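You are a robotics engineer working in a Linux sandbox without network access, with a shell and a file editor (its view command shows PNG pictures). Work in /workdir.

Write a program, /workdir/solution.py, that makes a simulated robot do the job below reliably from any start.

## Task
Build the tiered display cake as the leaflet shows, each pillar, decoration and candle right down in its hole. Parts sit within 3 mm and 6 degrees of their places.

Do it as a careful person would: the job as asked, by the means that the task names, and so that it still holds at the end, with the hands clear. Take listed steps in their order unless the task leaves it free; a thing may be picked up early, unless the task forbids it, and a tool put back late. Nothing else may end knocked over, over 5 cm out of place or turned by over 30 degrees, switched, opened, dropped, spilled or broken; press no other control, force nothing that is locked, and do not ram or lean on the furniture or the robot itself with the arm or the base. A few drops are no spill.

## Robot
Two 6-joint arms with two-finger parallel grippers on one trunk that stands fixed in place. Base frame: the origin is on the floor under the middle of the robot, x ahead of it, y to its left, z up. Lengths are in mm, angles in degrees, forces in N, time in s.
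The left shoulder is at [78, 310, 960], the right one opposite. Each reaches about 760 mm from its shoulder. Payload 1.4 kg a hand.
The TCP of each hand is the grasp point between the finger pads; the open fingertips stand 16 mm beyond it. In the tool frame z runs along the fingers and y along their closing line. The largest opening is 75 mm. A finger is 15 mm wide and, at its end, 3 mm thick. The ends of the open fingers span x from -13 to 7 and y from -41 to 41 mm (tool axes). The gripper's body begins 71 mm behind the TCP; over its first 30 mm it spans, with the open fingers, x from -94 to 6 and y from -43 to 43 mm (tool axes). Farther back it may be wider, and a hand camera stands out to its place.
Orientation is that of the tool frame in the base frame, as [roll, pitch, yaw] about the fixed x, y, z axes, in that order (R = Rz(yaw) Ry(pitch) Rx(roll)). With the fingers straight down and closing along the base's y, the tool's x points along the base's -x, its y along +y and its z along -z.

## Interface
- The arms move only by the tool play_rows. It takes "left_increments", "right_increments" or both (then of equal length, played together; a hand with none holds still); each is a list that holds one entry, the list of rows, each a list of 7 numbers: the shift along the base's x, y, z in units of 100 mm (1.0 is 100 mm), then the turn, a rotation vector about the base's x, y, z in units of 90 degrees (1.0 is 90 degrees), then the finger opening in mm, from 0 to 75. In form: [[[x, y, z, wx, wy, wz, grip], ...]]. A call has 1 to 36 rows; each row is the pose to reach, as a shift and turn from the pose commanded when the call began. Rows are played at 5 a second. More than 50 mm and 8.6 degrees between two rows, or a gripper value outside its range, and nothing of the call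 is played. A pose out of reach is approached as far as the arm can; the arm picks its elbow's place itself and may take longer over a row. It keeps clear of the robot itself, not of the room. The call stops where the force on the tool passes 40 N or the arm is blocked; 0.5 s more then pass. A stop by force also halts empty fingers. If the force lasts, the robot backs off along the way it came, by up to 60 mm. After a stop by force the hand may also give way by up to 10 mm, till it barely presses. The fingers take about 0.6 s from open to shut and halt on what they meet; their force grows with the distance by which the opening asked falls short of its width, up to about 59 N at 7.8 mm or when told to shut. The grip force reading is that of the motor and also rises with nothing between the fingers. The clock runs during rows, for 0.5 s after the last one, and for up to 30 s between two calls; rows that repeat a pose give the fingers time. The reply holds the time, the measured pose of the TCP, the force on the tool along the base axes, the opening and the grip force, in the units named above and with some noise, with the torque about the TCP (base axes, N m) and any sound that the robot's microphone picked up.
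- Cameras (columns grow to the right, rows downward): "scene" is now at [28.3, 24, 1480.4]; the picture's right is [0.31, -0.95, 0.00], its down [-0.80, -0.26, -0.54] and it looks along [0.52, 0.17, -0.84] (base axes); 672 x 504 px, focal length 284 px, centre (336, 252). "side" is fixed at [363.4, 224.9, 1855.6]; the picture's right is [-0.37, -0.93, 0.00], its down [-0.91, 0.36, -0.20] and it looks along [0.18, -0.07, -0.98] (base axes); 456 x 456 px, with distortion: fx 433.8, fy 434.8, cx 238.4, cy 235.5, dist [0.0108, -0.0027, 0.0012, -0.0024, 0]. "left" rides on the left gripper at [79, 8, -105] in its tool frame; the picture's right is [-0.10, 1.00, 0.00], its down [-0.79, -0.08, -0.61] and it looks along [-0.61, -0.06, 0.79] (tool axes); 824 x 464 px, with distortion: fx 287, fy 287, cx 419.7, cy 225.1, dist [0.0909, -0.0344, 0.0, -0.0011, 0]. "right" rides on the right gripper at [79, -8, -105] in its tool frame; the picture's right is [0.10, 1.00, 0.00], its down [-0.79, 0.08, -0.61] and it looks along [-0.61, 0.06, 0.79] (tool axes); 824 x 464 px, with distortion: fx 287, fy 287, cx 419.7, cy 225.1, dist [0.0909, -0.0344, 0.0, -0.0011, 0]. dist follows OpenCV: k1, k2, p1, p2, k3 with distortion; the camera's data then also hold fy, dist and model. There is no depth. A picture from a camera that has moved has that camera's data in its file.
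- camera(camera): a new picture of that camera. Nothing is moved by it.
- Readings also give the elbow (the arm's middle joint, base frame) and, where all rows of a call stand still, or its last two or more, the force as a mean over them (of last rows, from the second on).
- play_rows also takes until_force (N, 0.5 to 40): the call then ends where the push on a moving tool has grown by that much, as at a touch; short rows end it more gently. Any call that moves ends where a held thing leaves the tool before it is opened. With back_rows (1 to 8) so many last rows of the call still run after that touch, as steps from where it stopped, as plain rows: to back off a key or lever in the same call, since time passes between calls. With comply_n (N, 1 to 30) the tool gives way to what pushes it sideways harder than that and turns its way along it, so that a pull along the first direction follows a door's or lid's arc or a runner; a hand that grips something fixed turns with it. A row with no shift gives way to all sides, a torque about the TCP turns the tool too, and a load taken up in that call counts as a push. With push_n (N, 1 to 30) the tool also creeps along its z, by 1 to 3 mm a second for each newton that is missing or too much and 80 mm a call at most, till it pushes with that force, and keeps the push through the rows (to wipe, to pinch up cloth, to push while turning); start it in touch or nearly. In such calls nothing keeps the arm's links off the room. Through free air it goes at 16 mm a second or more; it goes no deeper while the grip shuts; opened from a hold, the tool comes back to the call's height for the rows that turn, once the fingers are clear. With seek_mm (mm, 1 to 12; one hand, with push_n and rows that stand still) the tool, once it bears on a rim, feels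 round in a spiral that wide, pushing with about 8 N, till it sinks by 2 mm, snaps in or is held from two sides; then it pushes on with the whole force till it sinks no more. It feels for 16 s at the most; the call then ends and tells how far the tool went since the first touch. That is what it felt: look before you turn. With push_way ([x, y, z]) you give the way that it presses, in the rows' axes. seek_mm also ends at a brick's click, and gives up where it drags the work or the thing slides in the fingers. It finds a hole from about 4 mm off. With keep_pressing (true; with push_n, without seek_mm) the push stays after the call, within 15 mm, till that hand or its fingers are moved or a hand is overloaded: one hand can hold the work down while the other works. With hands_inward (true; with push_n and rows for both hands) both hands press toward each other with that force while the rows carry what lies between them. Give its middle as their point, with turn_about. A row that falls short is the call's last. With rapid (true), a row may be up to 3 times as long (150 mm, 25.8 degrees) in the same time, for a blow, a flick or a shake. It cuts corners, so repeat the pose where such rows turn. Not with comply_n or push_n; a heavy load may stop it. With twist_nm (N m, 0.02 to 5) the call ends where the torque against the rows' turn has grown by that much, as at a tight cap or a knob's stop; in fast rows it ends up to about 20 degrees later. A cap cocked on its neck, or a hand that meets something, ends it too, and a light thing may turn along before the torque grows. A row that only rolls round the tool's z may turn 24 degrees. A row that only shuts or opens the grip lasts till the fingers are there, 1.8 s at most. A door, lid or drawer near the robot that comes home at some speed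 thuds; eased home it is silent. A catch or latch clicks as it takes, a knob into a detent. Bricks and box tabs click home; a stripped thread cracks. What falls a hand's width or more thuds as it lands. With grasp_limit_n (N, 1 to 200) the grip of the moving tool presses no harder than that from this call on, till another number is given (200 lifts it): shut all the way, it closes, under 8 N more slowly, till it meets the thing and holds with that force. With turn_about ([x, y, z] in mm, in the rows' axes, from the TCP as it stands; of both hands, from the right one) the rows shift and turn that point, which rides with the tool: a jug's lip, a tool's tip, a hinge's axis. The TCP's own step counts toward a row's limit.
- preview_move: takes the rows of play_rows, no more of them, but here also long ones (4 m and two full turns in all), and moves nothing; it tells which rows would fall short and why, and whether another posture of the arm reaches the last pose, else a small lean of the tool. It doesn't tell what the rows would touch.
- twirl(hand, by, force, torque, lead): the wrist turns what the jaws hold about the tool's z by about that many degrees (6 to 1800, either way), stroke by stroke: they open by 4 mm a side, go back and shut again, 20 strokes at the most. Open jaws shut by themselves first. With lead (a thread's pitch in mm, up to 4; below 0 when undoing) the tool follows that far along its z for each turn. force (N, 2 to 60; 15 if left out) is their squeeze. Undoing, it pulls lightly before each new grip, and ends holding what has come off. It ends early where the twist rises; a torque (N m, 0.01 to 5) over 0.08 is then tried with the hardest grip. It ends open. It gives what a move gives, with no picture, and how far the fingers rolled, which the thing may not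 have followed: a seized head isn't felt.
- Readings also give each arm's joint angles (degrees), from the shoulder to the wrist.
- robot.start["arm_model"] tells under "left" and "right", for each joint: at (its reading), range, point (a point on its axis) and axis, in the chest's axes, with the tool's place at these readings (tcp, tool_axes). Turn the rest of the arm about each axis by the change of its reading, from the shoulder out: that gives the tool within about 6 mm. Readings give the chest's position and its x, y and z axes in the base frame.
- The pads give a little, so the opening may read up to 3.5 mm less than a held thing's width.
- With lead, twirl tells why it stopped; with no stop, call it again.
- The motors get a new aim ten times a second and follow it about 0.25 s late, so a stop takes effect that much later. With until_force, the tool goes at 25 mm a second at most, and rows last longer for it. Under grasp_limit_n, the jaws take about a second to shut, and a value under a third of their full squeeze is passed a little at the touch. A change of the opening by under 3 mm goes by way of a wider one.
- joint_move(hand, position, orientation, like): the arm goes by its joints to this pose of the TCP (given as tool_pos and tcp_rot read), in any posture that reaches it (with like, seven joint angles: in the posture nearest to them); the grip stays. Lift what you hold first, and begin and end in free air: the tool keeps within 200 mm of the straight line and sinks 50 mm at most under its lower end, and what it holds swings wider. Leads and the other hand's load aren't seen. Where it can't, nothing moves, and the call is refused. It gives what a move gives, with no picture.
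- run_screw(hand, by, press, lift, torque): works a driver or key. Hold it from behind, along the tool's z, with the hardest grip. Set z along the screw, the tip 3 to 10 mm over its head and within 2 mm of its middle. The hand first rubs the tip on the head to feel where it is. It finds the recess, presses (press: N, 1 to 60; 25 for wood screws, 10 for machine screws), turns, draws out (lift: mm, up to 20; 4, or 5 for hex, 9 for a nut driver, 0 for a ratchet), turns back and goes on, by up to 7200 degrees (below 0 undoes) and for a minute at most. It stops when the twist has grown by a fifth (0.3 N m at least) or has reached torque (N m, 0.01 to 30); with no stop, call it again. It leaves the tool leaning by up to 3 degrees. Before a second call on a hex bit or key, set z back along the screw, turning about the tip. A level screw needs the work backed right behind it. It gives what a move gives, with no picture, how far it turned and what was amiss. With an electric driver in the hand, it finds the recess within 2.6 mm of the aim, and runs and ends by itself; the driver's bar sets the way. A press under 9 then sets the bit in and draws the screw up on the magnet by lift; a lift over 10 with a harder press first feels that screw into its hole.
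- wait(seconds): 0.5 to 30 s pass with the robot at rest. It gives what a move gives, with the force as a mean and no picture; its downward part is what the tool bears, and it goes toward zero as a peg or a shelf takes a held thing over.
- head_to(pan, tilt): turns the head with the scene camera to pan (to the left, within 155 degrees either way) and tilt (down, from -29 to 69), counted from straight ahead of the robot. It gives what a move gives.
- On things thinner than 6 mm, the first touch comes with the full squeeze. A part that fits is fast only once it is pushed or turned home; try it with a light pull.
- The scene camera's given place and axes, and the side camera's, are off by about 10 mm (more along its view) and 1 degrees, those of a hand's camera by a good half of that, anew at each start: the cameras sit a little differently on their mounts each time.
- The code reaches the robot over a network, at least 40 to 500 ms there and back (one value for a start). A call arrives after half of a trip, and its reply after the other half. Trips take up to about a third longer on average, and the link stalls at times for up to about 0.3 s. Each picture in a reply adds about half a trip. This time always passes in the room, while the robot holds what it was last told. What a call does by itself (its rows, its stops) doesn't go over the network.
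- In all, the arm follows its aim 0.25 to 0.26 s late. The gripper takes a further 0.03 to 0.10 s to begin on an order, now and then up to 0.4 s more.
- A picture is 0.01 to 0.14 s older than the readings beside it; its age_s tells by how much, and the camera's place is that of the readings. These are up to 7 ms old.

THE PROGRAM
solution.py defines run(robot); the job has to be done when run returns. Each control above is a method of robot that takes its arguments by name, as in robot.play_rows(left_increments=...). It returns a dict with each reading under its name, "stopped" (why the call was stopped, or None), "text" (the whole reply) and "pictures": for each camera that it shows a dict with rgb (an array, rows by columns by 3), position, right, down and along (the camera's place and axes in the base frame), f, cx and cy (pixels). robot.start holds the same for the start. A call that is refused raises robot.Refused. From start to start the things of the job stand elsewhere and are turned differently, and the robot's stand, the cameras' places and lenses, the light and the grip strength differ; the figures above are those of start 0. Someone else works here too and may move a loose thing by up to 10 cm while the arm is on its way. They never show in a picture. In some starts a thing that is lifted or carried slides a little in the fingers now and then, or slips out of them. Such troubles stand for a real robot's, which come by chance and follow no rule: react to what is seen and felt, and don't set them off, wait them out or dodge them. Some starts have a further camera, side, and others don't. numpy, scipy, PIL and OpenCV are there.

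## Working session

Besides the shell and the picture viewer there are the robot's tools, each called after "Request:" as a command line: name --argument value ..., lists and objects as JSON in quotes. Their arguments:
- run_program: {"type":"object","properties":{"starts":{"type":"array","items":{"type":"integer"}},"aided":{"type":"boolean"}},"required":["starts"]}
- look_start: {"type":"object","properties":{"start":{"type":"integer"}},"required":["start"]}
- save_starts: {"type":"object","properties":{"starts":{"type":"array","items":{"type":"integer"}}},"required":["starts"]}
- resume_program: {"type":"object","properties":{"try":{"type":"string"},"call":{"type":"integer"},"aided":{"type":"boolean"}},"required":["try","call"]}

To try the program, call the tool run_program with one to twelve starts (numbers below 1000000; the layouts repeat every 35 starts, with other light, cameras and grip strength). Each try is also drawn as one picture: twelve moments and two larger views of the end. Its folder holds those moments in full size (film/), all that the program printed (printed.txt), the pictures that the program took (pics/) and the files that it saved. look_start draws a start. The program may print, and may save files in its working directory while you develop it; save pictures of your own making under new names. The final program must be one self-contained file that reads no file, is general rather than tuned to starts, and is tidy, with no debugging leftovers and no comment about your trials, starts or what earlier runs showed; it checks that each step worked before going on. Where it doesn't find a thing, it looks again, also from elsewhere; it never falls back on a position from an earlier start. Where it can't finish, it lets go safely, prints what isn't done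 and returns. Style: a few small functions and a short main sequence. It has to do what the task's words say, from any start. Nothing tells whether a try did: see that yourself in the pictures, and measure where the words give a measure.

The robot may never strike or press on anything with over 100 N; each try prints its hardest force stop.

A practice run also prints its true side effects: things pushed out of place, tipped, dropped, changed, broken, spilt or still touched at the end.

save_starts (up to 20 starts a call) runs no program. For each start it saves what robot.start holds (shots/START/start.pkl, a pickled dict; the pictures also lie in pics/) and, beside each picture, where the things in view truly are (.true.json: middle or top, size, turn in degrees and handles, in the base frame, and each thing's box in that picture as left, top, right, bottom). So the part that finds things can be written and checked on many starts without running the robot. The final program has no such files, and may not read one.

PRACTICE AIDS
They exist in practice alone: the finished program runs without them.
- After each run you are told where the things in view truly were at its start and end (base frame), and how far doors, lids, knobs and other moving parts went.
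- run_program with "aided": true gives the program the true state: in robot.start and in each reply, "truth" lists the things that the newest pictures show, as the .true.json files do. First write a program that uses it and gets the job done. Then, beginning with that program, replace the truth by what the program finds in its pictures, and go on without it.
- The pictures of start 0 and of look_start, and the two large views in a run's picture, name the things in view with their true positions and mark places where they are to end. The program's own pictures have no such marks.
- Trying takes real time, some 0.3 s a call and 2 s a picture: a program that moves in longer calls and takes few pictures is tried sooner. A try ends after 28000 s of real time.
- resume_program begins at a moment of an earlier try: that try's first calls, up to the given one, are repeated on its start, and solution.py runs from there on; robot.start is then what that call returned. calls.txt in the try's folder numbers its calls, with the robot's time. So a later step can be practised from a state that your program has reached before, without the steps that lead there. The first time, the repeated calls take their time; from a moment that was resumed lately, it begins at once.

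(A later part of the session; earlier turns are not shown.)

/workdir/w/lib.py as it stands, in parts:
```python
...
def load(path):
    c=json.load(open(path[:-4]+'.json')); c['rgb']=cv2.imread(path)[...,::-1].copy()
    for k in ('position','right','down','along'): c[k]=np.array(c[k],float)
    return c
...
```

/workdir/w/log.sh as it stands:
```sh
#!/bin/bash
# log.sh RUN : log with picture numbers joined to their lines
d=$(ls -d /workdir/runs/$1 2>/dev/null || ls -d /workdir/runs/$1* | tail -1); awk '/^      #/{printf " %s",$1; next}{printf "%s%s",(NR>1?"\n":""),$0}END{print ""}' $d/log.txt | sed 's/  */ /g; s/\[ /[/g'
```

```bash
cd /workdir; for s in 10 14 5 52 53 54 55 56 3 2 12; do echo "=== $s"; w/log.sh 028_start$s | awk '/CHECK gold heart|CHECK heart/{p=1} p' | grep -v "NOTE moving" | cut -c1-190 | head -14; done
```

```text
=== 10
CHECK heart call 1823 sim 2671.00 real 3405 cpu 214
 travel right [230.0 -530.0 1050.0] rise 0 0 spare 12.0 [30.0 30.0] 35
 travel left [326.3 151.5 809.5] rise 30 60 spare 1.8 [21.0 23.0] 18
SHORT 1826 ["left hand out of reach, approached as far as the arm can: row 15 (row 15: the arm would meet the robot's body; short by 17.0 mm and 3.0 degrees)"]
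TROUBLE the left hand found no free way
 travel left [326.3 151.5 809.5] rise 0 0 spare 5.0 [23.0 23.0] 6
SHORT 1827 ["left hand out of reach, approached as far as the arm can: row 2 (row 2: the arm would meet the robot's body; short by 20.0 mm and 1.0 degrees)"]
TROUBLE the left hand found no free way
 travel left [326.3 151.5 809.5] rise 0 0 spare 5.0 [23.1 23.0] 6
SHORT 1828 ["left hand out of reach, approached as far as the arm can: row 2 (row 2: the arm would meet the robot's body; short by 20.0 mm and 1.0 degrees)"]
TROUBLE the left hand found no free way
 travel left [326.3 151.5 809.5] rise 0 0 spare 5.0 [23.1 23.0] 6
SHORT 1829 ["left hand out of reach, approached as far as the arm can: row 2 (row 2: the arm would meet the robot's body; short by 18.0 mm and 1.0 degrees)"]
TROUBLE the left hand found no free way
=== 14
CHECK heart call 1450 sim 2601.70 real 3129 cpu 214
 travel right [230.0 -530.0 1050.0] rise 0 0 spare 12.0 [30.0 30.0] 36
 travel left [316.8 168.3 809.5] rise 30 60 spare 2.0 [20.3 22.9] 18
SHORT 1454 ["left hand out of reach, approached as far as the arm can: row 15 (row 15: the arm would meet the robot's body; short by 18.0 mm and 2.0 degrees)"]
TROUBLE the left hand found no free way
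 travel left [316.8 168.3 809.5] rise 0 0 spare 4.9 [29.4 22.9] 6
SHORT 1455 ["left hand out of reach, approached as far as the arm can: row 2 (row 2: the arm would meet the robot's body; short by 17.0 mm and 0.0 degrees)"]
TROUBLE the left hand found no free way
 travel left [316.8 168.3 809.5] rise 0 0 spare 4.9 [29.4 22.9] 6
SHORT 1456 ["left hand out of reach, approached as far as the arm can: row 2 (row 2: the arm would meet the robot's body; short by 18.0 mm and 0.0 degrees)"]
TROUBLE the left hand found no free way
 travel left [316.8 168.3 809.5] rise 0 0 spare 4.9 [29.4 22.9] 6
SHORT 1457 ["left hand out of reach, approached as far as the arm can: row 2 (row 2: the arm would meet the robot's body; short by 19.0 mm and 0.0 degrees)"]
TROUBLE the left hand found no free way
=== 5
CHECK heart call 1427 sim 2837.10 real 3161 cpu 206
 travel right [230.0 -530.0 1050.0] rise 0 0 spare 12.0 [30.0 30.0] 31
 travel left [312.8 195.6 809.5] rise 30 60 spare 3.5 [17.2 22.9] 17
SHORT 1430 ["left hand out of reach, approached as far as the arm can: row 14 (row 14: the arm would meet the robot's body; short by 16.0 mm and 1.0 degrees)"]
TROUBLE the left hand found no free way
 travel left [312.8 195.6 809.5] rise 0 0 spare 4.9 [29.9 22.9] 6
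SHORT 1431 ["left hand out of reach, approached as far as the arm can: row 2 (row 2: the arm would meet the robot's body; short by 18.0 mm and 0.0 degrees)"]
TROUBLE the left hand found no free way
 travel left [312.8 195.6 809.5] rise 0 0 spare 4.9 [29.7 22.9] 6
SHORT 1432 ["left hand out of reach, approached as far as the arm can: row 2 (row 2: the arm would meet the robot's body; short by 19.0 mm and 0.0 degrees)"]
TROUBLE the left hand found no free way
 travel left [312.8 195.6 809.5] rise 0 0 spare 4.9 [29.7 22.9] 6
SHORT 1433 ["left hand out of reach, approached as far as the arm can: row 2 (row 2: the arm would meet the robot's body; short by 19.0 mm and 0.0 degrees)"]
TROUBLE the left hand found no free way
=== 52
CHECK heart call 1330 sim 2291.30 real 2800 cpu 203
 travel right [230.0 -530.0 1050.0] rise 0 0 spare 12.0 [30.0 30.0] 30
 travel left [329.9 138.6 809.5] rise 30 60 spare 4.0 [18.1 23.0] 18
SHORT 1333 ["left hand out of reach, approached as far as the arm can: row 14 (row 14: the arm would meet the robot's body; short by 3.0 mm and 1.0 degrees)"]
TROUBLE the left hand found no free way
 travel left [329.9 138.6 809.5] rise 0 0 spare 5.0 [27.3 23.0] 6
SHORT 1334 ["left hand out of reach, approached as far as the arm can: row 2 (row 2: the arm would meet the robot's body; short by 20.0 mm and 2.0 degrees)"]
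TROUBLE the left hand found no free way
 travel left [329.9 138.6 809.5] rise 0 0 spare 5.0 [27.4 23.0] 6
SHORT 1335 ["left hand out of reach, approached as far as the arm can: row 2 (row 2: the arm would meet the robot's body; short by 20.0 mm and 2.0 degrees)"]
TROUBLE the left hand found no free way
 travel left [329.9 138.6 809.5] rise 0 0 spare 5.0 [27.4 23.0] 6
SHORT 1336 ["left hand out of reach, approached as far as the arm can: row 2 (row 2: the arm would meet the robot's body; short by 20.0 mm and 2.0 degrees)"]
TROUBLE the left hand found no free way
=== 53
CHECK heart call 1382 sim 3039.80 real 3267 cpu 209
 travel right [230.0 -530.0 1050.0] rise 0 0 spare 12.0 [30.0 30.0] 36
 travel left [333.4 142.7 809.5] rise 30 60 spare 3.8 [19.7 22.9] 18
SHORT 1386 ["left hand out of reach, approached as far as the arm can: row 15 (row 15: the arm would meet the robot's body; short by 21.0 mm and 3.0 degrees)"]
TROUBLE the left hand found no free way
 travel left [333.4 142.7 809.5] rise 0 0 spare 4.9 [28.0 22.9] 6
SHORT 1387 ["left hand out of reach, approached as far as the arm can: row 2 (row 2: the arm would meet the robot's body; short by 19.0 mm and 2.0 degrees)"]
TROUBLE the left hand found no free way
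 travel left [333.4 142.7 809.5] rise 0 0 spare 4.9 [27.9 22.9] 6
SHORT 1388 ["left hand out of reach, approached as far as the arm can: row 2 (row 2: the arm would meet the robot's body; short by 19.0 mm and 2.0 degrees)"]
TROUBLE the left hand found no free way
 travel left [333.4 142.7 809.5] rise 0 0 spare 4.9 [28.0 22.9] 6
SHORT 1389 ["left hand out of reach, approached as far as the arm can: row 2 (row 2: the arm would meet the robot's body; short by 20.0 mm and 2.0 degrees)"]
TROUBLE the left hand found no free way
=== 54
CHECK heart call 1542 sim 2469.30 real 3079 cpu 207
 travel right [230.0 -530.0 1050.0] rise 0 0 spare 12.0 [30.0 30.0] 30
 travel left [335.4 139.5 809.5] rise 30 60 spare 5.0 [18.6 23.0] 17
SHORT 1545 ["left hand out of reach, approached as far as the arm can: row 14 (row 14: the arm would meet the robot's body; short by 15.0 mm and 2.0 degrees)"]
TROUBLE the left hand found no free way
 travel left [335.4 139.5 809.5] rise 0 0 spare 5.0 [29.1 23.0] 6
SHORT 1546 ["left hand out of reach, approached as far as the arm can: row 2 (row 2: the arm would meet the robot's body; short by 19.0 mm and 1.0 degrees)"]
TROUBLE the left hand found no free way
 travel left [335.4 139.5 809.5] rise 0 0 spare 5.0 [29.1 23.0] 6
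SHORT 1547 ["left hand out of reach, approached as far as the arm can: row 2 (row 2: the arm would meet the robot's body; short by 19.0 mm and 1.0 degrees)"]
TROUBLE the left hand found no free way
 travel left [335.4 139.5 809.5] rise 0 0 spare 5.0 [29.0 23.0] 6
SHORT 1548 ["left hand out of reach, approached as far as the arm can: row 2 (row 2: the arm would meet the robot's body; short by 19.0 mm and 1.0 degrees)"]
TROUBLE the left hand found no free way
=== 55
CHECK heart call 1003 sim 2106.60 real 2492 cpu 220
 travel right [230.0 -530.0 1050.0] rise 0 0 spare 12.0 [30.0 30.0] 30
 travel left [315.2 145.8 809.5] rise 0 130 spare 4.3 [19.1 23.0] 19
SHORT 1006 ["left hand out of reach, approached as far as the arm can: row 17 (row 17: the arm would meet the robot's body; short by 25.0 mm and 4.0 degrees)"]
TROUBLE the left hand found no free way
 travel left [315.2 145.8 809.5] rise 0 0 spare 5.0 [26.7 23.0] 6
SHORT 1007 ["left hand out of reach, approached as far as the arm can: row 2 (row 2: the arm would meet the robot's body; short by 18.0 mm and 3.0 degrees)"]
TROUBLE the left hand found no free way
 travel left [315.2 145.8 809.5] rise 0 0 spare 5.0 [26.8 23.0] 6
SHORT 1008 ["left hand out of reach, approached as far as the arm can: row 2 (row 2: the arm would meet the robot's body; short by 17.0 mm and 3.0 degrees)"]
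TROUBLE the left hand found no free way
 travel left [315.2 145.8 809.5] rise 0 0 spare 5.0 [26.8 23.0] 6
SHORT 1009 ["left hand out of reach, approached as far as the arm can: row 2 (row 2: the arm would meet the robot's body; short by 19.0 mm and 3.0 degrees)"]
TROUBLE the left hand found no free way
=== 56
CHECK heart call 1389 sim 2402.20 real 2951 cpu 200
 travel right [230.0 -530.0 1050.0] rise 0 0 spare 12.0 [30.0 30.0] 33
 travel left [313.7 148.7 809.5] rise 180 0 spare 2.1 [19.4 22.9] 16
SHORT 1392 ["left hand out of reach, approached as far as the arm can: row 16 (row 16: the arm would meet the robot's body; short by 18.0 mm and 0.0 degrees)"]
TROUBLE the left hand found no free way
 travel left [313.7 148.7 809.5] rise 0 0 spare 4.1 [25.3 22.9] 6
SHORT 1394 ["left hand out of reach, approached as far as the arm can: row 2 (row 2: the arm would meet the robot's body; short by 4.0 mm and 0.0 degrees)"]
TROUBLE the left hand found no free way
 travel left [313.7 148.7 809.5] rise 0 0 spare 4.9 [26.0 22.9] 5
SHORT 1395 ["left hand out of reach, approached as far as the arm can: row 2 (row 2: the arm would meet the robot's body; short by 23.0 mm and 1.0 degrees)"]
TROUBLE the left hand found no free way
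 travel left [313.7 148.7 809.5] rise 0 0 spare 4.9 [25.9 22.9] 5
SHORT 1396 ["left hand out of reach, approached as far as the arm can: row 2 (row 2: the arm would meet the robot's body; short by 23.0 mm and 1.0 degrees)"]
TROUBLE the left hand found no free way
=== 3
CHECK heart call 1724 sim 2705.40 real 3325 cpu 215
 travel right [230.0 -530.0 1050.0] rise 0 0 spare 12.0 [30.0 30.0] 31
 travel left [365.5 317.0 809.5] rise 180 60 spare 0.5 [16.2 22.9] 25
 sight left large tier [-22.4 -2.8 -2.6 2.3 -1.0 5.6] share 0.28 661 #266
TROUBLE the large tier is not where it was
 travel left [277.6 264.3 1030.0] rise 0 0 spare 12.0 [30.0 30.0] 12
 sight left large tier [7.2 6.5 -1.7 3.0 -1.1 -2.6] share 0.86 1543
 travel left [368.6 312.5 809.5] rise 30 0 spare 4.9 [30.0 22.9] 13
 sight left large tier [-10.4 -4.9 -5.7 3.6 1.7 -0.8] share 0.25 677 #267
TROUBLE the large tier is not where it was
 travel left [281.0 261.5 1030.0] rise 0 0 spare 12.0 [30.0 30.0] 12
 sight left large tier [-0.1 -1.1 -0.3 -0.2 0.0 0.2] share 0.85 1538
 travel left [368.7 312.2 809.5] rise 30 0 spare 4.9 [30.0 22.9] 13
 sight left large tier [-12.6 -3.9 -3.5 2.8 0.6 6.3] share 0.28 706 #268
=== 2
CHECK heart call 1182 sim 2140.60 real 2579 cpu 199
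 travel right [230.0 -530.0 1050.0] rise 0 0 spare 12.0 [30.0 30.0] 30
 travel left [365.5 291.7 809.5] rise 0 130 spare 3.5 [18.1 23.0] 25
 sight left large tier [-2.3 1.6 -0.6 1.7 -1.2 -2.3] share 0.58 732 #259
 sight left large tier [-0.6 1.6 2.0 -0.3 -0.1 3.2] share 0.64 665
PUSHED -45.00 [502.2 172.4 822.0] -1.29 home [562.8 167.3 822.0] -4.66
 travel left [372.8 183.7 809.5] rise 0 60 spare 5.0 [21.4 23.0] 16
 sight left large tier [-1.0 -5.1 0.6 -2.1 0.3 -0.1] share 0.64 682
 sight left large tier [-0.8 -4.1 1.2 0.0 -0.4 -3.4] share 0.64 688
PUSHED -5.00 [559.7 163.2 822.0] -4.77 home [562.8 167.3 822.0] -4.66
 travel left [230.0 530.0 1050.0] rise 60 0 spare 5.7 [23.7 30.0] 23
CHECK END call 1209 sim 2201.20 real 2653 cpu 210
=== 12
CHECK heart call 1375 sim 2703.30 real 3187 cpu 220
 travel right [230.0 -530.0 1050.0] rise 0 0 spare 12.0 [30.0 30.0] 36
 travel left [310.8 168.1 809.5] rise 270 0 spare 4.9 [18.6 22.9] 20
 sight left large tier [1.1 -0.3 1.6 0.0 0.4 0.1] share 0.58 669 #292
 sight left large tier [-0.2 -1.3 0.2 -0.0 -0.1 4.5] share 0.54 833 #293
PUSHED 5.00 [528.9 167.0 822.0] 4.47 home [598.5 138.6 822.0] -2.30
 travel left [406.8 211.5 809.5] rise 0 0 spare 0.6 [21.1 22.9] 9
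 sight left large tier [1.7 0.9 -2.5 0.3 0.3 0.1] share 0.54 904 #294
 sight left large tier [1.2 3.5 0.9 -0.0 -0.1 4.3] share 0.59 885 #295
PUSHED -20.00 [595.1 144.2 822.0] 8.83 home [598.5 138.6 822.0] -2.30
 travel left [230.0 530.0 1050.0] rise 0 0 spare 2.9 [23.8 30.0] 23
CHECK END call 1400 sim 2767.90 real 3260 cpu 236
```

```bash
cd /workdir; for d in runs/028*; do b=$(basename $d); echo "== $b"; w/log.sh $b | awk '/^PLAN/{p=$2 $3; n++} /TROUBLE|STOP|SHORT|SOUND|PUSHED|REPLAN/{print " " n " " p ": " $0}' | grep -v "no free way" | cut -c1-170 | head -14; done
```

```text
== 028_start10
 11 smalltier: REPLAN small tier left [45.0 -7.5 -15.0 15.7 25.0] [597.3 -42.0 785.0]
 12 candleholder: REPLAN candle holder left [25.0 -37.5 0.0 9.6 1.7] [459.8 -134.4 766.0]
 20 heartleft: SHORT 1826 ["left hand out of reach, approached as far as the arm can: row 15 (row 15: the arm would meet the robot's body; short by 17.0 mm and 3.0 degree
 20 heartleft: SHORT 1827 ["left hand out of reach, approached as far as the arm can: row 2 (row 2: the arm would meet the robot's body; short by 20.0 mm and 1.0 degrees)
 20 heartleft: SHORT 1828 ["left hand out of reach, approached as far as the arm can: row 2 (row 2: the arm would meet the robot's body; short by 20.0 mm and 1.0 degrees)
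 20 heartleft: SHORT 1829 ["left hand out of reach, approached as far as the arm can: row 2 (row 2: the arm would meet the robot's body; short by 18.0 mm and 1.0 degrees)
 20 heartleft: SHORT 1830 ["left hand out of reach, approached as far as the arm can: row 2 (row 2: the arm would meet the robot's body; short by 19.0 mm and 1.0 degrees)
 20 heartleft: SHORT 1831 ["left hand out of reach, approached as far as the arm can: row 2 (row 2: the arm would meet the robot's body; short by 19.0 mm and 1.0 degrees)
 20 heartleft: TROUBLE final the cake is not back where it stood
== 028_start12
 10 pinktier: REPLAN pink tier left [40.0 22.5 22.5 30.0 30.0] [632.5 439.0 813.4]
 11 smalltier: REPLAN small tier right [50.0 60.0 45.0 23.2 25.0] [622.7 -72.1 785.0]
 12 candleholder: REPLAN candle holder left [20.0 -45.0 0.0 9.4 4.2] [408.9 -102.1 766.0]
 20 heartleft: PUSHED 5.00 [528.9 167.0 822.0] 4.47 home [598.5 138.6 822.0] -2.30
 20 heartleft: PUSHED -20.00 [595.1 144.2 822.0] 8.83 home [598.5 138.6 822.0] -2.30
== 028_start14
 1 bellleft: REPLAN bell left [40.0 45.0 -15.0 14.1 18.3] [415.9 347.1 782.0]
 10 pinktier: REPLAN pink tier left [50.0 -22.5 -22.5 30.0 30.0] [700.5 393.7 813.4]
 11 smalltier: REPLAN small tier right [50.0 52.5 45.0 12.0 25.0] [668.2 -69.0 785.0]
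 12 candleholder: REPLAN candle holder left [25.0 -45.0 0.0 9.8 1.7] [463.0 -94.0 766.0]
 20 heartleft: SHORT 1454 ["left hand out of reach, approached as far as the arm can: row 15 (row 15: the arm would meet the robot's body; short by 18.0 mm and 2.0 degree
 20 heartleft: SHORT 1455 ["left hand out of reach, approached as far as the arm can: row 2 (row 2: the arm would meet the robot's body; short by 17.0 mm and 0.0 degrees)
 20 heartleft: SHORT 1456 ["left hand out of reach, approached as far as the arm can: row 2 (row 2: the arm would meet the robot's body; short by 18.0 mm and 0.0 degrees)
 20 heartleft: SHORT 1457 ["left hand out of reach, approached as far as the arm can: row 2 (row 2: the arm would meet the robot's body; short by 19.0 mm and 0.0 degrees)
 20 heartleft: SHORT 1458 ["left hand out of reach, approached as far as the arm can: row 2 (row 2: the arm would meet the robot's body; short by 20.0 mm and 0.0 degrees)
 20 heartleft: SHORT 1459 ["left hand out of reach, approached as far as the arm can: row 2 (row 2: the arm would meet the robot's body; short by 18.0 mm and 0.0 degrees)
 20 heartleft: TROUBLE final the cake is not back where it stood
== 028_start2
 1 bellleft: REPLAN bell left [40.0 45.0 -7.5 14.1 18.3] [380.3 389.6 782.0]
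 10 pinktier: REPLAN pink tier left [40.0 -7.5 -7.5 30.0 30.0] [648.4 402.4 813.4]
 11 smalltier: REPLAN small tier left [50.0 -30.0 -7.5 22.1 25.0] [629.7 -38.5 785.0]
 12 candleholder: REPLAN candle holder left [20.0 -45.0 0.0 9.4 4.2] [427.4 -140.4 766.0]
 20 heartleft: PUSHED -45.00 [502.2 172.4 822.0] -1.29 home [562.8 167.3 822.0] -4.66
 20 heartleft: PUSHED -5.00 [559.7 163.2 822.0] -4.77 home [562.8 167.3 822.0] -4.66
== 028_start3
 1 bellleft: REPLAN bell left [40.0 -45.0 -15.0 14.3 18.3] [451.4 409.5 782.0]
 10 pinktier: REPLAN pink tier left [40.0 -15.0 -15.0 30.0 30.0] [643.8 428.8 813.4]
 11 smalltier: REPLAN small tier right [60.0 45.0 52.5 -0.7 25.0] [688.4 -84.6 785.0]
 12 candleholder: REPLAN candle holder left [15.0 -82.5 0.0 10.2 6.7] [455.9 -50.3 766.0]
 14 candleholder: REPLAN candle holder left [60.0 -52.5 -75.0 10.1 5.6] [451.4 -202.0 766.0]
 20 heartleft: TROUBLE the large tier is not where it was
 20 heartleft: TROUBLE the large tier is not where it was
 20 heartleft: TROUBLE the large tier is not where it was
 20 heartleft: PUSHED -40.00 [540.3 202.3 822.0] 4.46 home [564.6 198.0 822.0] 3.41
 20 heartleft: PUSHED -10.00 [558.8 191.9 822.0] 4.04 home [564.6 198.0 822.0] 3.41
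== 028_start5
 1 bellleft: REPLAN bell left [40.0 45.0 -7.5 14.1 18.3] [446.7 405.0 782.0]
 10 pinktier: REPLAN pink tier left [40.0 -7.5 -7.5 30.0 30.0] [635.1 421.5 813.4]
 11 smalltier: REPLAN small tier right [50.0 37.5 52.5 14.2 25.0] [640.9 -79.9 785.0]
 12 candleholder: REPLAN candle holder left [25.0 -22.5 0.0 9.8 1.7] [449.8 -91.3 766.0]
 16 candleleft: REPLAN candle left [40.0 -37.5 -30.0 15.2 14.1] [498.6 -93.0 746.0]
 20 heartleft: REPLAN heart left [40.0 0.0 0.0 29.3 14.7] [477.0 -23.4 766.0]
 20 heartleft: SHORT 1430 ["left hand out of reach, approached as far as the arm can: row 14 (row 14: the arm would meet the robot's body; short by 16.0 mm and 1.0 degree
 20 heartleft: SHORT 1431 ["left hand out of reach, approached as far as the arm can: row 2 (row 2: the arm would meet the robot's body; short by 18.0 mm and 0.0 degrees)
 20 heartleft: SHORT 1432 ["left hand out of reach, approached as far as the arm can: row 2 (row 2: the arm would meet the robot's body; short by 19.0 mm and 0.0 degrees)
 20 heartleft: SHORT 1433 ["left hand out of reach, approached as far as the arm can: row 2 (row 2: the arm would meet the robot's body; short by 19.0 mm and 0.0 degrees)
 20 heartleft: SHORT 1434 ["left hand out of reach, approached as far as the arm can: row 2 (row 2: the arm would meet the robot's body; short by 19.0 mm and 0.0 degrees)
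 20 heartleft: SHORT 1435 ["left hand out of reach, approached as far as the arm can: row 2 (row 2: the arm would meet the robot's body; short by 20.0 mm and 0.0 degrees)
 20 heartleft: TROUBLE final the cake is not back where it stood
== 028_start50
 1 bellleft: REPLAN bell left [40.0 45.0 -15.0 14.1 18.3] [402.4 380.7 782.0]
 7 roseleft: REPLAN rose left [40.0 45.0 45.0 9.9 13.9] [411.5 530.9 782.0]
 10 pinktier: REPLAN pink tier left [40.0 -22.5 -22.5 30.0 30.0] [614.9 380.6 813.4]
 11 smalltier: REPLAN small tier left [45.0 -60.0 -15.0 22.5 25.0] [616.6 -63.0 785.0]
 12 candleholder: REPLAN candle holder left [10.0 -75.0 0.0 10.4 8.8] [429.0 -95.6 766.0]
 12 candleholder: STOPPED 827 stopped in row 7 (left hand): the force on the tool passed its limit at 40 N (the readings are from after the stop); the commanded pose is n
 12 candleholder: STOPPED 828 stopped in row 2 (left hand): the force on the tool passed its limit at 40 N (the readings are from after the stop); the commanded pose is n
 12 candleholder: STOPPED 829 stopped in row 2 (left hand): the force on the tool passed its limit at 40 N (the readings are from after the stop); the commanded pose is n
 12 candleholder: SHORT 840 ['left hand out of reach, approached as far as the arm can: row 1 (row 1: joint 4 at its end (1 is at the shoulder); short by 11.0 mm and 4.0 
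 12 candleholder: SHORT 848 ['left hand out of reach, approached as far as the arm can: row 1 (row 1: joint 4 at its end (1 is at the shoulder); short by 7.0 mm and 3.0 d
 12 candleholder: SHORT 849 ['left hand out of reach, approached as far as the arm can: row 7 (row 7: joint 4 at its end (1 is at the shoulder); short by 8.0 mm and 2.0 d
 12 candleholder: SHORT 858 ['left hand out of reach, approached as far as the arm can: row 1 (row 1: joint 4 at its end (1 is at the shoulder); short by 9.0 mm and 2.0 d
 12 candleholder: SHORT 859 ['left hand out of reach, approached as far as the arm can: row 1 (row 1: joint 4 at its end (1 is at the shoulder); short by 6.0 mm and 1.0 d
 12 candleholder: SHORT 860 ['left hand out of reach, approached as far as the arm can: row 1 (row 1: joint 4 at its end (1 is at the shoulder); short by 6.0 mm and 0.0 d
== 028_start52
 10 pinktier: REPLAN pink tier left [40.0 -7.5 -7.5 30.0 30.0] [611.9 412.5 813.4]
 11 smalltier: REPLAN small tier right [55.0 52.5 52.5 9.8 25.0] [668.7 -59.5 785.0]
 12 candleholder: REPLAN candle holder left [15.0 15.0 0.0 9.9 6.7] [457.8 -77.3 766.0]
 20 heartleft: SHORT 1333 ["left hand out of reach, approached as far as the arm can: row 14 (row 14: the arm would meet the robot's body; short by 3.0 mm and 1.0 degrees
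 20 heartleft: SHORT 1334 ["left hand out of reach, approached as far as the arm can: row 2 (row 2: the arm would meet the robot's body; short by 20.0 mm and 2.0 degrees)
 20 heartleft: SHORT 1335 ["left hand out of reach, approached as far as the arm can: row 2 (row 2: the arm would meet the robot's body; short by 20.0 mm and 2.0 degrees)
 20 heartleft: SHORT 1336 ["left hand out of reach, approached as far as the arm can: row 2 (row 2: the arm would meet the robot's body; short by 20.0 mm and 2.0 degrees)
 20 heartleft: SHORT 1337 ["left hand out of reach, approached as far as the arm can: row 2 (row 2: the arm would meet the robot's body; short by 19.0 mm and 2.0 degrees)
 20 heartleft: SHORT 1338 ["left hand out of reach, approached as far as the arm can: row 2 (row 2: the arm would meet the robot's body; short by 20.0 mm and 2.0 degrees)
 20 heartleft: TROUBLE final the cake is not back where it stood
== 028_start53
 11 smalltier: REPLAN small tier right [50.0 60.0 52.5 23.2 25.0] [656.0 -32.9 785.0]
 20 heartleft: SHORT 1386 ["left hand out of reach, approached as far as the arm can: row 15 (row 15: the arm would meet the robot's body; short by 21.0 mm and 3.0 degree
 20 heartleft: SHORT 1387 ["left hand out of reach, approached as far as the arm can: row 2 (row 2: the arm would meet the robot's body; short by 19.0 mm and 2.0 degrees)
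 20 heartleft: SHORT 1388 ["left hand out of reach, approached as far as the arm can: row 2 (row 2: the arm would meet the robot's body; short by 19.0 mm and 2.0 degrees)
 20 heartleft: SHORT 1389 ["left hand out of reach, approached as far as the arm can: row 2 (row 2: the arm would meet the robot's body; short by 20.0 mm and 2.0 degrees)
 20 heartleft: SHORT 1390 ["left hand out of reach, approached as far as the arm can: row 2 (row 2: the arm would meet the robot's body; short by 20.0 mm and 2.0 degrees)
 20 heartleft: SHORT 1391 ["left hand out of reach, approached as far as the arm can: row 2 (row 2: the arm would meet the robot's body; short by 19.0 mm and 2.0 degrees)
 20 heartleft: TROUBLE final the cake is not back where it stood
== 028_start54
 1 bellleft: REPLAN bell left [40.0 45.0 -15.0 14.1 18.3] [398.8 381.6 782.0]
 10 pinktier: REPLAN pink tier left [40.0 -15.0 -15.0 30.0 30.0] [620.3 412.5 813.4]
 11 smalltier: REPLAN small tier right [50.0 60.0 37.5 20.8 25.0] [647.2 -39.3 785.0]
 12 candleholder: REPLAN candle holder left [20.0 -22.5 0.0 8.8 4.2] [474.0 -86.1 766.0]
 20 heartleft: SHORT 1545 ["left hand out of reach, approached as far as the arm can: row 14 (row 14: the arm would meet the robot's body; short by 15.0 mm and 2.0 degree
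 20 heartleft: SHORT 1546 ["left hand out of reach, approached as far as the arm can: row 2 (row 2: the arm would meet the robot's body; short by 19.0 mm and 1.0 degrees)
 20 heartleft: SHORT 1547 ["left hand out of reach, approached as far as the arm can: row 2 (row 2: the arm would meet the robot's body; short by 19.0 mm and 1.0 degrees)
 20 heartleft: SHORT 1548 ["left hand out of reach, approached as far as the arm can: row 2 (row 2: the arm would meet the robot's body; short by 19.0 mm and 1.0 degrees)
 20 heartleft: SHORT 1549 ["left hand out of reach, approached as far as the arm can: row 2 (row 2: the arm would meet the robot's body; short by 18.0 mm and 1.0 degrees)
 20 heartleft: SHORT 1550 ["left hand out of reach, approached as far as the arm can: row 2 (row 2: the arm would meet the robot's body; short by 20.0 mm and 1.0 degrees)
 20 heartleft: TROUBLE final the cake is not back where it stood
== 028_start55
 1 bellleft: REPLAN bell left [40.0 45.0 -15.0 14.1 18.3] [437.7 372.7 782.0]
 10 pinktier: REPLAN pink tier left [40.0 -15.0 -15.0 30.0 30.0] [617.0 397.7 813.4]
 11 smalltier: REPLAN small tier right [50.0 45.0 45.0 13.7 25.0] [666.4 -35.0 785.0]
 12 candleholder: REPLAN candle holder left [20.0 -30.0 0.0 9.5 4.2] [453.2 -62.0 766.0]
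 14 candleholder: REPLAN candle holder left [45.0 -37.5 -82.5 9.7 6.6] [424.4 -166.5 766.0]
 20 heartleft: SHORT 1006 ["left hand out of reach, approached as far as the arm can: row 17 (row 17: the arm would meet the robot's body; short by 25.0 mm and 4.0 degree
 20 heartleft: SHORT 1007 ["left hand out of reach, approached as far as the arm can: row 2 (row 2: the arm would meet the robot's body; short by 18.0 mm and 3.0 degrees)
 20 heartleft: SHORT 1008 ["left hand out of reach, approached as far as the arm can: row 2 (row 2: the arm would meet the robot's body; short by 17.0 mm and 3.0 degrees)
 20 heartleft: SHORT 1009 ["left hand out of reach, approached as far as the arm can: row 2 (row 2: the arm would meet the robot's body; short by 19.0 mm and 3.0 degrees)
 20 heartleft: SHORT 1010 ["left hand out of reach, approached as far as the arm can: row 2 (row 2: the arm would meet the robot's body; short by 17.0 mm and 3.0 degrees)
 20 heartleft: SHORT 1011 ["left hand out of reach, approached as far as the arm can: row 2 (row 2: the arm would meet the robot's body; short by 18.0 mm and 3.0 degrees)
 20 heartleft: TROUBLE final the cake is not back where it stood
== 028_start56
 20 heartleft: SHORT 1392 ["left hand out of reach, approached as far as the arm can: row 16 (row 16: the arm would meet the robot's body; short by 18.0 mm and 0.0 degree
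 20 heartleft: SHORT 1394 ["left hand out of reach, approached as far as the arm can: row 2 (row 2: the arm would meet the robot's body; short by 4.0 mm and 0.0 degrees)"
 20 heartleft: SHORT 1395 ["left hand out of reach, approached as far as the arm can: row 2 (row 2: the arm would meet the robot's body; short by 23.0 mm and 1.0 degrees)
 20 heartleft: SHORT 1396 ["left hand out of reach, approached as far as the arm can: row 2 (row 2: the arm would meet the robot's body; short by 23.0 mm and 1.0 degrees)
 20 heartleft: SHORT 1397 ["left hand out of reach, approached as far as the arm can: row 2 (row 2: the arm would meet the robot's body; short by 23.0 mm and 1.0 degrees)
 20 heartleft: SHORT 1398 ["left hand out of reach, approached as far as the arm can: row 2 (row 2: the arm would meet the robot's body; short by 23.0 mm and 1.0 degrees)
 20 heartleft: TROUBLE final the cake is not back where it stood
```

```bash
cd /workdir; w/log.sh 028_start50 | awk '/CHECK small tier/{p=1} p' | grep -v "NOTE moving" | cut -c1-220 | head -90; ls runs/028_start50 | grep -v seen | head -50
```

```text
CHECK small tier call 784 sim 1329.80 real 1645 cpu 123
PLAN candle holder left [15.0 -60.0 0.0 10.2 6.7] [463.1 -84.7 766.0]
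 travel right [230.0 -530.0 1050.0] rise 0 0 spare 12.0 [30.0 30.0] 32
 travel left [412.2 -36.1 899.3] rise 90 0 spare 1.4 [12.3 30.0] 17
 repeat 0.90 0.61
 repeat 0.90 0.58
 sight left low rack [-31.0 -66.3 -10.3 -1.7 1.9 -4.3] share 0.90 765
REPLAN candle holder left [10.0 -75.0 0.0 10.4 8.8] [429.0 -95.6 766.0]
 travel left [429.2 -96.1 823.3] rise 30 0 spare 3.0 [30.0 18.7] 9
 sight left low rack [4.6 -3.4 -1.6 0.2 -1.3 -0.4] share 0.90 631
 moved left [-0.0 0.0 0.1 0.0 0.0 0.0]
 moved candle holder [-0.0 -0.1 0.0 -0.0 0.1 0.0]
 adjust l/low rack 0.90(571) l/candle holder 0.95(60) #159
 sight left low rack [-0.0 0.4 0.2 0.4 -0.1 0.1] share 0.84 543
 moved left [-0.1 0.1 0.1 -0.0 -0.0 0.0]
 moved candle holder [-0.1 -0.1 0.0 0.1 -0.2 -0.0]
 adjust l/low rack 0.83(483) l/candle holder 0.95(62) #160
 settle [1.0 -0.4 3.3 -0.3 -0.1 0.2]
 settle [-0.9 0.7 -4.6 0.1 -0.0 -0.1]
 settle [-0.7 0.3 -1.1 0.2 0.1 -0.1]
 grasp miss [-0.7 0.3 -1.1 0.2 0.1 -0.1]
 gripped candle holder 17.20 [1.7 -1.1 4.9 -0.2 -0.2 0.0] 15.10
 lifted 17.20 [1.4 0.1 3.1 -0.1 -0.1 0.0] [-2.1 2.4 -2.5]
 in hand [0.8 -1.3 1.5 -0.2 -0.5 -0.0] [(0.86, 70), (0.87, 70)]
 side view 21.00 96 0.79
 travel left [506.1 187.9 1010.3] rise 90 0 spare 1.8 [20.5 7.9] 22
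 travel right [428.2 57.6 1018.0] rise 0 0 spare 12.0 [30.0 30.0] 29
 in hand [0.1 0.0 0.3 0.1 0.6 -0.0] [(0.96, 70), (0.94, 70)]
 sight left large tier [5.5 -1.4 6.1 -2.3 1.2 -0.0] share 0.94 62
 sight right large tier [-13.7 -14.9 -0.8 -0.5 0.5 0.7] share 0.83 394
 moved left [-0.0 0.1 0.0 0.0 -0.0 0.1]
 moved right [-0.0 0.0 -0.1 0.0 -0.0 -0.0]
 moved candle holder [0.1 0.0 -0.0 0.1 0.7 0.0]
 moved pink tier [0.0 -0.0 0.0 -0.0 0.0 -0.0]
 adjust l/large tier 0.00(0) l/pink tier 0.92(62) l/candle holder 0.96(69) r/large tier 0.00(0) r/pink tier 0.82(394) r/candle holder 0.95(84) #161 #162
 tip [44.7 -15.4 46.4] tilt [0.1 -11.7 -0.4]
STOPPED 827 stopped in row 7 (left hand): the force on the tool passed its limit at 40 N (the readings are from after the stop); the commanded pose is now the measured one
STOPPED 828 stopped in row 2 (left hand): the force on the tool passed its limit at 40 N (the readings are from after the stop); the commanded pose is now the measured one
 settle [77.2 -14.3 -0.0 -2.5 -15.3 -0.2]
STOPPED 829 stopped in row 2 (left hand): the force on the tool passed its limit at 40 N (the readings are from after the stop); the commanded pose is now the measured one
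 settle [77.9 -13.7 -2.6 -2.5 -15.4 -0.1]
 settle [32.3 -6.8 16.8 -1.8 -9.4 -0.2]
 moved left [1.3 0.5 1.4 0.2 0.1 -0.0]
 moved right [-1.1 1.1 -0.1 -0.0 0.1 0.3]
 moved candle holder [-0.3 -0.0 0.3 0.1 0.3 0.0]
 moved pink tier [-0.0 -0.1 -0.1 0.0 -0.0 -0.0]
 adjust l/large tier 0.00(0) l/pink tier 0.90(79) l/candle holder 0.97(67) r/large tier 0.00(0) r/pink tier 0.83(392) r/candle holder 0.99(84) #163 #164
 tip [40.3 -7.4 40.2] tilt [-1.5 -8.9 -0.3]
 settle [16.9 -3.7 16.2 -1.3 -6.0 -0.0]
 settle [6.4 -0.9 0.7 -0.4 -2.2 -0.1]
SHORT 840 ['left hand out of reach, approached as far as the arm can: row 1 (row 1: joint 4 at its end (1 is at the shoulder); short by 11.0 mm and 4.0 degrees)']
 settle [2.8 0.7 -5.8 0.0 -0.8 0.1]
 moved left [1.5 -0.2 0.2 0.0 -0.0 -0.1]
 moved right [0.0 0.2 0.1 -0.0 -0.1 0.1]
 moved candle holder [0.7 -0.1 -0.9 -0.0 -0.6 0.0]
 moved pink tier [-0.1 0.0 -0.0 0.0 -0.0 0.0]
 adjust l/large tier 0.00(0) l/pink tier 0.18(271) l/candle holder 1.00(13) r/large tier 0.00(0) r/pink tier 0.82(391) r/candle holder 0.16(77) #165 #166
POOR
 in hand [-0.1 -0.0 -0.1 -0.0 0.0 -0.0] [(1.0, 13), (1.0, 13)]
 sight left large tier [-2.5 -2.3 -5.3 -0.6 0.1 0.1] share 0.87 239
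 sight right large tier [2.2 0.8 -0.0 0.0 0.0 -0.0] share 0.83 391
 moved left [-0.0 0.1 0.1 -0.0 -0.1 0.1]
 moved right [-0.0 -0.0 0.0 -0.0 0.1 -0.1]
 moved candle holder [-0.9 -0.0 2.1 0.1 0.3 0.0]
 moved pink tier [0.0 -0.0 -0.0 0.0 0.0 -0.0]
 adjust l/large tier 0.00(0) l/pink tier 0.85(238) l/candle holder 0.55(29) r/large tier 0.00(0) r/pink tier 0.83(391) r/candle holder 0.94(82) #167 #168
 tip [7.5 1.5 22.3] tilt [0.6 -1.3 0.0]
SHORT 848 ['left hand out of reach, approached as far as the arm can: row 1 (row 1: joint 4 at its end (1 is at the shoulder); short by 7.0 mm and 3.0 degrees)']
 settle [5.9 0.7 1.6 0.5 -1.4 -0.0]
SHORT 849 ['left hand out of reach, approached as far as the arm can: row 7 (row 7: joint 4 at its end (1 is at the shoulder); short by 8.0 mm and 2.0 degrees)']
 settle [-8.6 2.8 -2.0 -0.3 1.4 -0.1]
 settle [12.1 -5.4 7.6 -0.3 -3.2 0.1]
 moved left [1.9 0.4 -1.1 0.4 0.6 -0.1]
 moved right [1.0 -0.8 -0.0 0.1 0.3 -0.5]
 moved candle holder [-0.1 0.1 0.2 0.0 -1.0 0.0]
 moved pink tier [-0.3 0.0 0.1 -0.0 -0.1 0.2]
 adjust l/large tier 0.00(0) l/pink tier 0.84(171) l/candle holder 0.95(66) r/large tier 0.00(0) r/pink tier 0.79(393) r/candle holder 0.98(83) #169 #170
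 tip [16.6 -5.1 27.5] tilt [0.2 -3.5 -0.2]
SHORT 858 ['left hand out of reach, approached as far as the arm can: row 1 (row 1: joint 4 at its end (1 is at the shoulder); short by 9.0 mm and 2.0 degrees)']
 settle [4.0 -1.1 -7.3 0.7 -0.1 -0.1]
SHORT 859 ['left hand out of reach, approached as far as the arm can: row 1 (row 1: joint 4 at its end (1 is at the shoulder); short by 6.0 mm and 1.0 degrees)']
 settle [-1.4 3.4 -8.8 1.0 1.1 -0.0]
SHORT 860 ['left hand out of reach, approached as far as the arm can: row 1 (row 1: joint 4 at its end (1 is at the shoulder); short by 6.0 mm and 0.0 degrees)']
 settle [0.8 4.4 -4.6 0.9 0.1 -0.1]
 moved left [1.5 -2.0 1.4 0.1 0.0 0.3]
 moved right [0.2 -0.3 0.2 -0.2 0.2 -0.0]
 moved candle holder [0.2 -0.1 0.1 -0.0 -1.0 -0.0]
 moved pink tier [-0.2 0.2 -0.1 -0.0 -0.0 -0.1]
 adjust l/large tier 1.00(3) l/pink tier 0.85(272) l/candle holder 0.87(15) r/large tier 0.00(0) r/pink tier 0.80(393) r/candle holder 0.88(83) #171 #172
 tip [3.6 4.4 18.0] tilt [1.0 -0.9 0.5]
calls.txt
film
film.png
log.txt
pics
printed.txt
solution.py
state0015.pkl
state0075.pkl
state0093.pkl
state0154.pkl
state0209.pkl
state0289.pkl
state0340.pkl
state0394.pkl
state0453.pkl
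state0530.pkl
state0619.pkl
state0720.pkl
state0784.pkl
state0967.pkl
state1006.pkl
state1009.pkl
state1011.pkl
state1013.pkl
state1015.pkl
```

```bash
cd /workdir/w; cat show.py | head -30; python3 show.py 028_start50 1 161 162 163 164; sed -n 820,832p ../runs/028_start50/calls.txt | cut -c1-300; cat ../runs/028_start50/printed.txt | tail -20
```

```text
"""show.py run scale n1 n2 ... ; n suffixed with f = full frame, p = no overlay"""
from lib import *
r,sc=sys.argv[1],float(sys.argv[2]); ims=[]
for a in sys.argv[3:]:
    n=int(a.rstrip('fpw')); s=seen(r,n); full='f' in a or not len(s.pix); box=[0,0,*s.size] if full else None
    if not full:
        p=s.size-1-s.pix; m=45 if 'w' in a else 15; box=[*np.maximum(p.min(0)-m,0).astype(int),*np.minimum(p.max(0)+m,s.size).astype(int)]
    k=0.6 if full else min(sc,620/(box[2]-box[0]),520/(box[3]-box[1]))
    ims.append(draw(s,[] if 'p' in a else [s.pix[::2]],box,k,label=f'{n} {s.name}'))
sheet(ims,width=1500)
820 1416.5 s play_rows
821 1416.6 s camera
822 1418.0 s wait
823 1418.1 s camera
824 1418.4 s camera
825 1419.8 s wait
826 1419.9 s camera
827 1423.7 s play_rows
828 1425.0 s play_rows
829 1426.0 s play_rows
830 1433.1 s play_rows
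831 1433.2 s camera
832 1433.4 s camera
Not done: a candle holder could not be put in its place
```

View /workdir/w/a.png

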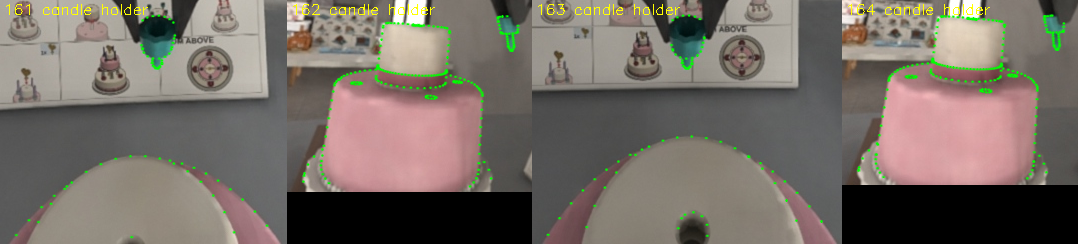

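```bash
cd /workdir/w; python3 show.py 028_start50 1 161fp 162fp 164fp 166fp 168fp 170fp; ls ../runs/028_start50/film; cat ../src/d_hand.py; python3 - <<'E'
import pickle
s=pickle.load(open('/workdir/shots/0/start.pkl','rb')) if __import__('os').path.exists('/workdir/shots/0/start.pkl') else None
if s: 
    for j in s['arm_model']['left']['joints'] if 'joints' in s['arm_model']['left'] else s['arm_model']['left'].items(): print(j)
E
```

```text
00_0s.png
01_69s.png
02_113s.png
03_186s.png
04_270s.png
05_422s.png
06_597s.png
07_870s.png
08_1026s.png
09_1267s.png
10_1493s.png
11_1772s.png

# ---------------------------------------------------------------- the hand
# In the tool frame; y counts outward from a finger's pad.

FINGER_BACK = [(6.1, 0, 15.8), (6.3, 2.6, 16), (6.4, 7.5, -11.3), (6.5, 23.5, -49.4)]
FINGER_PAD = [(6.1, 0, 15.8), (-4.7, 0, 16.2), (-16.6, 0, 2.1), (-44.6, 0, -37.8)]
FINGER_SOLIDS = [
    [(7, -0.4, 16.8), (7, 3.4, 16.8), (-5.3, -0.4, 16.8), (-5.3, 3.4, 16.8),
     (7, -0.4, -11.3), (7, 8.3, -11.3), (-27, -0.4, -11.3), (-27, 8.3, -11.3)],
    [(7, -0.4, -11.3), (7, 8.3, -11.3), (-27, -0.4, -11.3), (-27, 8.3, -11.3),
     (7, -0.4, -54), (7, 26.5, -54), (-59, -0.4, -54), (-59, 26.5, -54)],
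    [(x, y, z) for x, z in ((7, -54), (-59, -54), (7, -71), (-94, -71)) for y in (-0.4, 26.5)]]
PALM = box_corners((-94, 9), (-50, 50), (-60, -105))
TIP = np.array([6.3, 0.0, 16.0])        # the lowest point of leaning fingers


def on_finger(points, side, gap):
    return (np.array(points, float) + (0, gap / 2, 0)) * (1, side, 1)


def finger_edges(gap):
    edges = []
    for side in (-1, 1):
        back, pad = on_finger(FINGER_BACK, side, gap), on_finger(FINGER_PAD, side, gap)
        edges += [(back[0], back[1], (1, 0, 1))]
        edges += [(a, b, (0, side, 0)) for a, b in zip(back[1:], back[2:])]
        edges += [(a, b, (0, -side, 0)) for a, b in zip(pad, pad[1:])]
    return placed([Edges(edges, DARK, 1.0)])


def hand_solids(gap):
    return placed([Block(on_finger(solid, side, gap)) for solid in FINGER_SOLIDS for side in (-1, 1)] + [Block(PALM)])


def box_points(spans, spacing):
    """Points on the faces of a box."""
    points = box_corners(*(np.linspace(*span, 2 + int((span[1] - span[0]) / spacing)) for span in spans))
    return points[((points == points.min(0)) | (points == points.max(0))).any(1)]


def hand_points(gap, side):
    """Points on the fingers, the gripper's body and its camera."""
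    finger = []
    for z in (16, 13, 10, 6, 2, -3, -8, -14, -20, -27, -35, -44, -53, -62):
        far = np.interp(z, (-71, -53, -37.8, 2.1, 16), (-94, -57, -44.6, -16.6, -4.7))
        thick = np.interp(z, (-53, -11.3, 16), (25, 7.5, 2.6))
        finger += [(x, y, z) for x in np.linspace(6.4, far, 5) for y in (0, thick)] + [(6.4, thick / 2, z)]
    y = 8 if side == 'left' else -8
    return np.vstack([on_finger(finger, 1, gap), on_finger(finger, -1, gap),
                      box_points(((-97, 9), (-46, 46), (-101, -61)), 20),
                      box_points(((-77, -11), (-33, 33), (-200, -101)), 30),
                      box_points(((64, 98), (y - 17, y + 17), (-127, -91)), 14),
                      np.linspace((0, y, -135), (70, y, -115), 7)])


def camera_on_tool(picture, stated, gap):
    """The hand camera's true pose on the tool, from where it sees the open fingers."""
    shot, model = Shot(picture, stated), finger_edges(gap)
    fits = [fit(shot, model, pose(depth * stated[:3, 2]), spread(7, 0.5, 0.5), search=40,
                reaches=(14, 10, 7, 5, 3, 2, 2)) for depth in (0, -8, 8)]
    best = max(fits, key=lambda found: found.share)
    return inverse(best.frame) @ stated, best.share
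('at', [-28.95, 5.57, 0.0, 90.19, 84.07, 90.35, -28.8])
('range', [[-148.0, 173.0], [-88.0, 118.0], [0.0, 0.0], [2.0, 175.0], [-88.0, 88.0], [2.0, 178.0], [-118.0, 118.0]])
('point', [[60.0, 300.0, -40.9], [77.5, 309.7, 0.0], [77.5, 309.7, 0.0], [99.9, 322.1, 262.8], [318.5, 443.0, 297.9], [353.2, 462.2, 224.0], [318.7, 443.4, 188.6]])
('axis', [[0.0, 0.0, -1.0], [-0.4841, 0.875, 0.0], [0.0, 0.0, 0.0], [-0.4841, 0.875, 0.0], [-0.4841, 0.875, 0.0], [0.875, 0.4841, 0.0029], [0.0004, -0.0068, 1.0]])
('slides', [False, False, False, False, False, False, False])
('tcp', [274.6, 444.1, 57.6])
('tool_axes', [[-1.0, -0.0027, 0.0004], [-0.0027, 1.0, 0.0068], [-0.0004, 0.0068, -1.0]])
```

View /workdir/w/a.png

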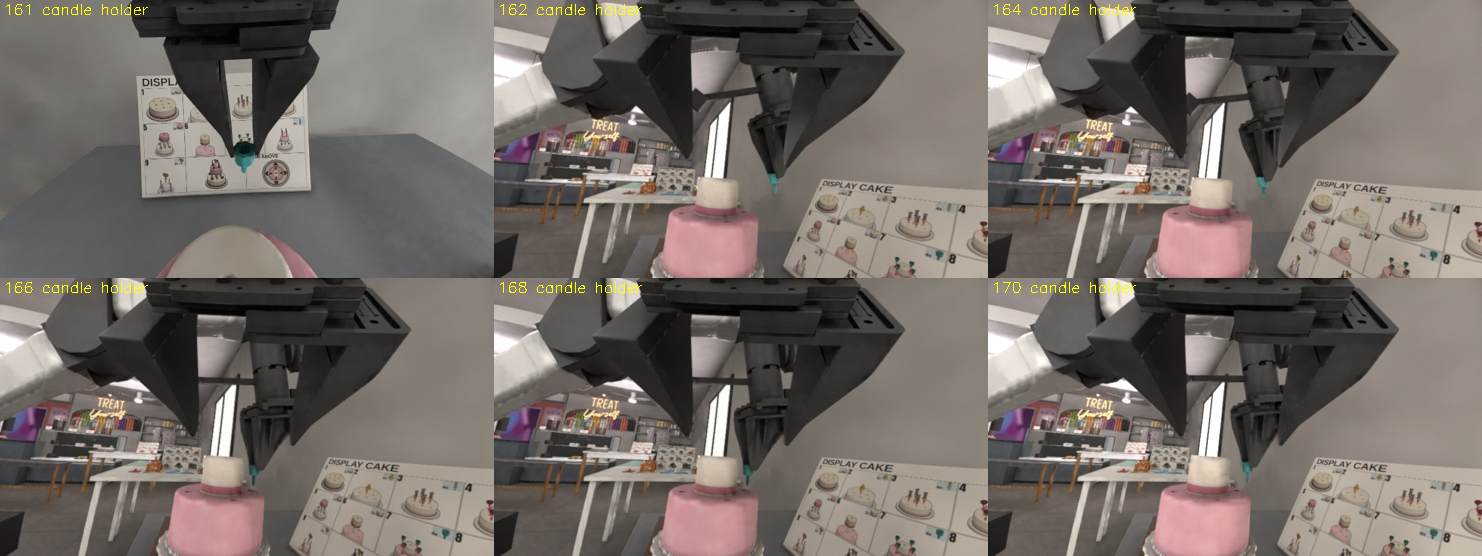

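```bash
cd /workdir/w; cat cases.py | head -40; ls ../runs/028_start50/pics | sed -n '1,6p'; ls ../runs/028_start50/pics | wc -l;  ls ../runs/028_start50/pics | awk -F_ '$1>=810 && $1<=850' | tr '\n' ' '; cat ../runs/028_start50/pics/821_left.json; sed -n 805,850p ../runs/028_start50/calls.txt | tr '\n' ';'
```

```text
"""test cases: pictures with a known world"""
from lib import *
import re
KINDS={k.name:k for k in list(globals().values()) if isinstance(k,Kind)}
def restore(path):
    st=pickle.load(open(path,'rb')); W=World.__new__(World); W.robot=None; W.arms=[]
    for d in st['arms']:
        a=Arm.__new__(Arm); vars(a).update(d,robot=None,children=[]); W.arms.append(a)
    W.left,W.right=W.arms=tuple(W.arms); every=[Thing(KINDS[n]) for n,_,_ in st['things']]
    for t,(n,l,p) in zip(every,st['things']):
        t.local=l; t.parent=None if p is None else getattr(W,p) if isinstance(p,str) else every[p]
        if t.parent: t.parent.children.append(t)
    W.things=[every[i] for i in st['roots']]; vars(W).update(st['rest']); return W
def cases(prefix):
    for d in sorted(glob.glob(f'/workdir/runs/{prefix}*')):
        L=open(d+'/log.txt').read().splitlines()
        for i,l in enumerate(L):
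            if l.startswith('SEATED') and L[i+1].startswith('CHECK') and L[i-2].strip().startswith('#'):
                call=int(re.search(r'call (\d+)',L[i+1]).group(1)); adj=L[i-3]
                for k,m in enumerate(re.finditer(r'([lr])/large tier ([\d.]+)',adj)):
                    if float(m.group(2))>0.55:
                        W=restore(d+'/state%04d.pkl'%call); n=int(L[i-2+k].strip()[1:])
                        yield os.path.basename(d),n,W,(W.left if m.group(1)=='l' else W.right),seen(os.path.basename(d),n),k==0
000_left.json
000_left.png
000_right.json
000_right.png
000_scene.json
000_scene.png
864
810_left.json 810_left.png 811_right.json 811_right.png 816_left.json 816_left.png 818_left.json 818_left.png 820_left.json 820_left.png 822_right.json 822_right.png 824_right.json 824_right.png 826_left.json 826_left.png 827_right.json 827_right.png 829_right.json 829_right.png 831_right.json 831_right.png 834_left.json 834_left.png 835_right.json 835_right.png 838_left.json 838_left.png 839_right.json 839_right.png 843_left.json 843_left.png 845_left.json 845_left.png 847_left.json 847_left.png 805 1373.2 s wait;806 1373.3 s camera;807 1374.7 s wait;808 1381.7 s play_rows;809 1388.3 s play_rows;810 1395.0 s play_rows;811 1397.6 s play_rows;812 1399.6 s play_rows;813 1399.7 s camera;814 1401.1 s wait;815 1401.2 s camera;816 1402.6 s wait;817 1402.7 s camera;818 1404.1 s wait;819 1409.8 s play_rows;820 1416.5 s play_rows;821 1416.6 s camera;822 1418.0 s wait;823 1418.1 s camera;824 1418.4 s camera;825 1419.8 s wait;826 1419.9 s camera;827 1423.7 s play_rows;828 1425.0 s play_rows;829 1426.0 s play_rows;830 1433.1 s play_rows;831 1433.2 s camera;832 1433.4 s camera;833 1434.8 s wait;834 1434.9 s camera;835 1436.2 s wait;836 1436.4 s camera;837 1437.7 s wait;838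 1445.0 s play_rows;839 1451.7 s play_rows;840 1452.5 s play_rows;841 1452.6 s camera;842 1452.8 s camera;843 1454.2 s wait;844 1454.3 s camera;845 1455.7 s wait;846 1455.8 s camera;847 1457.1 s wait;848 1459.6 s play_rows;849 1461.7 s play_rows;850 1468.3 s play_rows;cat: ../runs/028_start50/pics/821_left.json: No such file or directory
```

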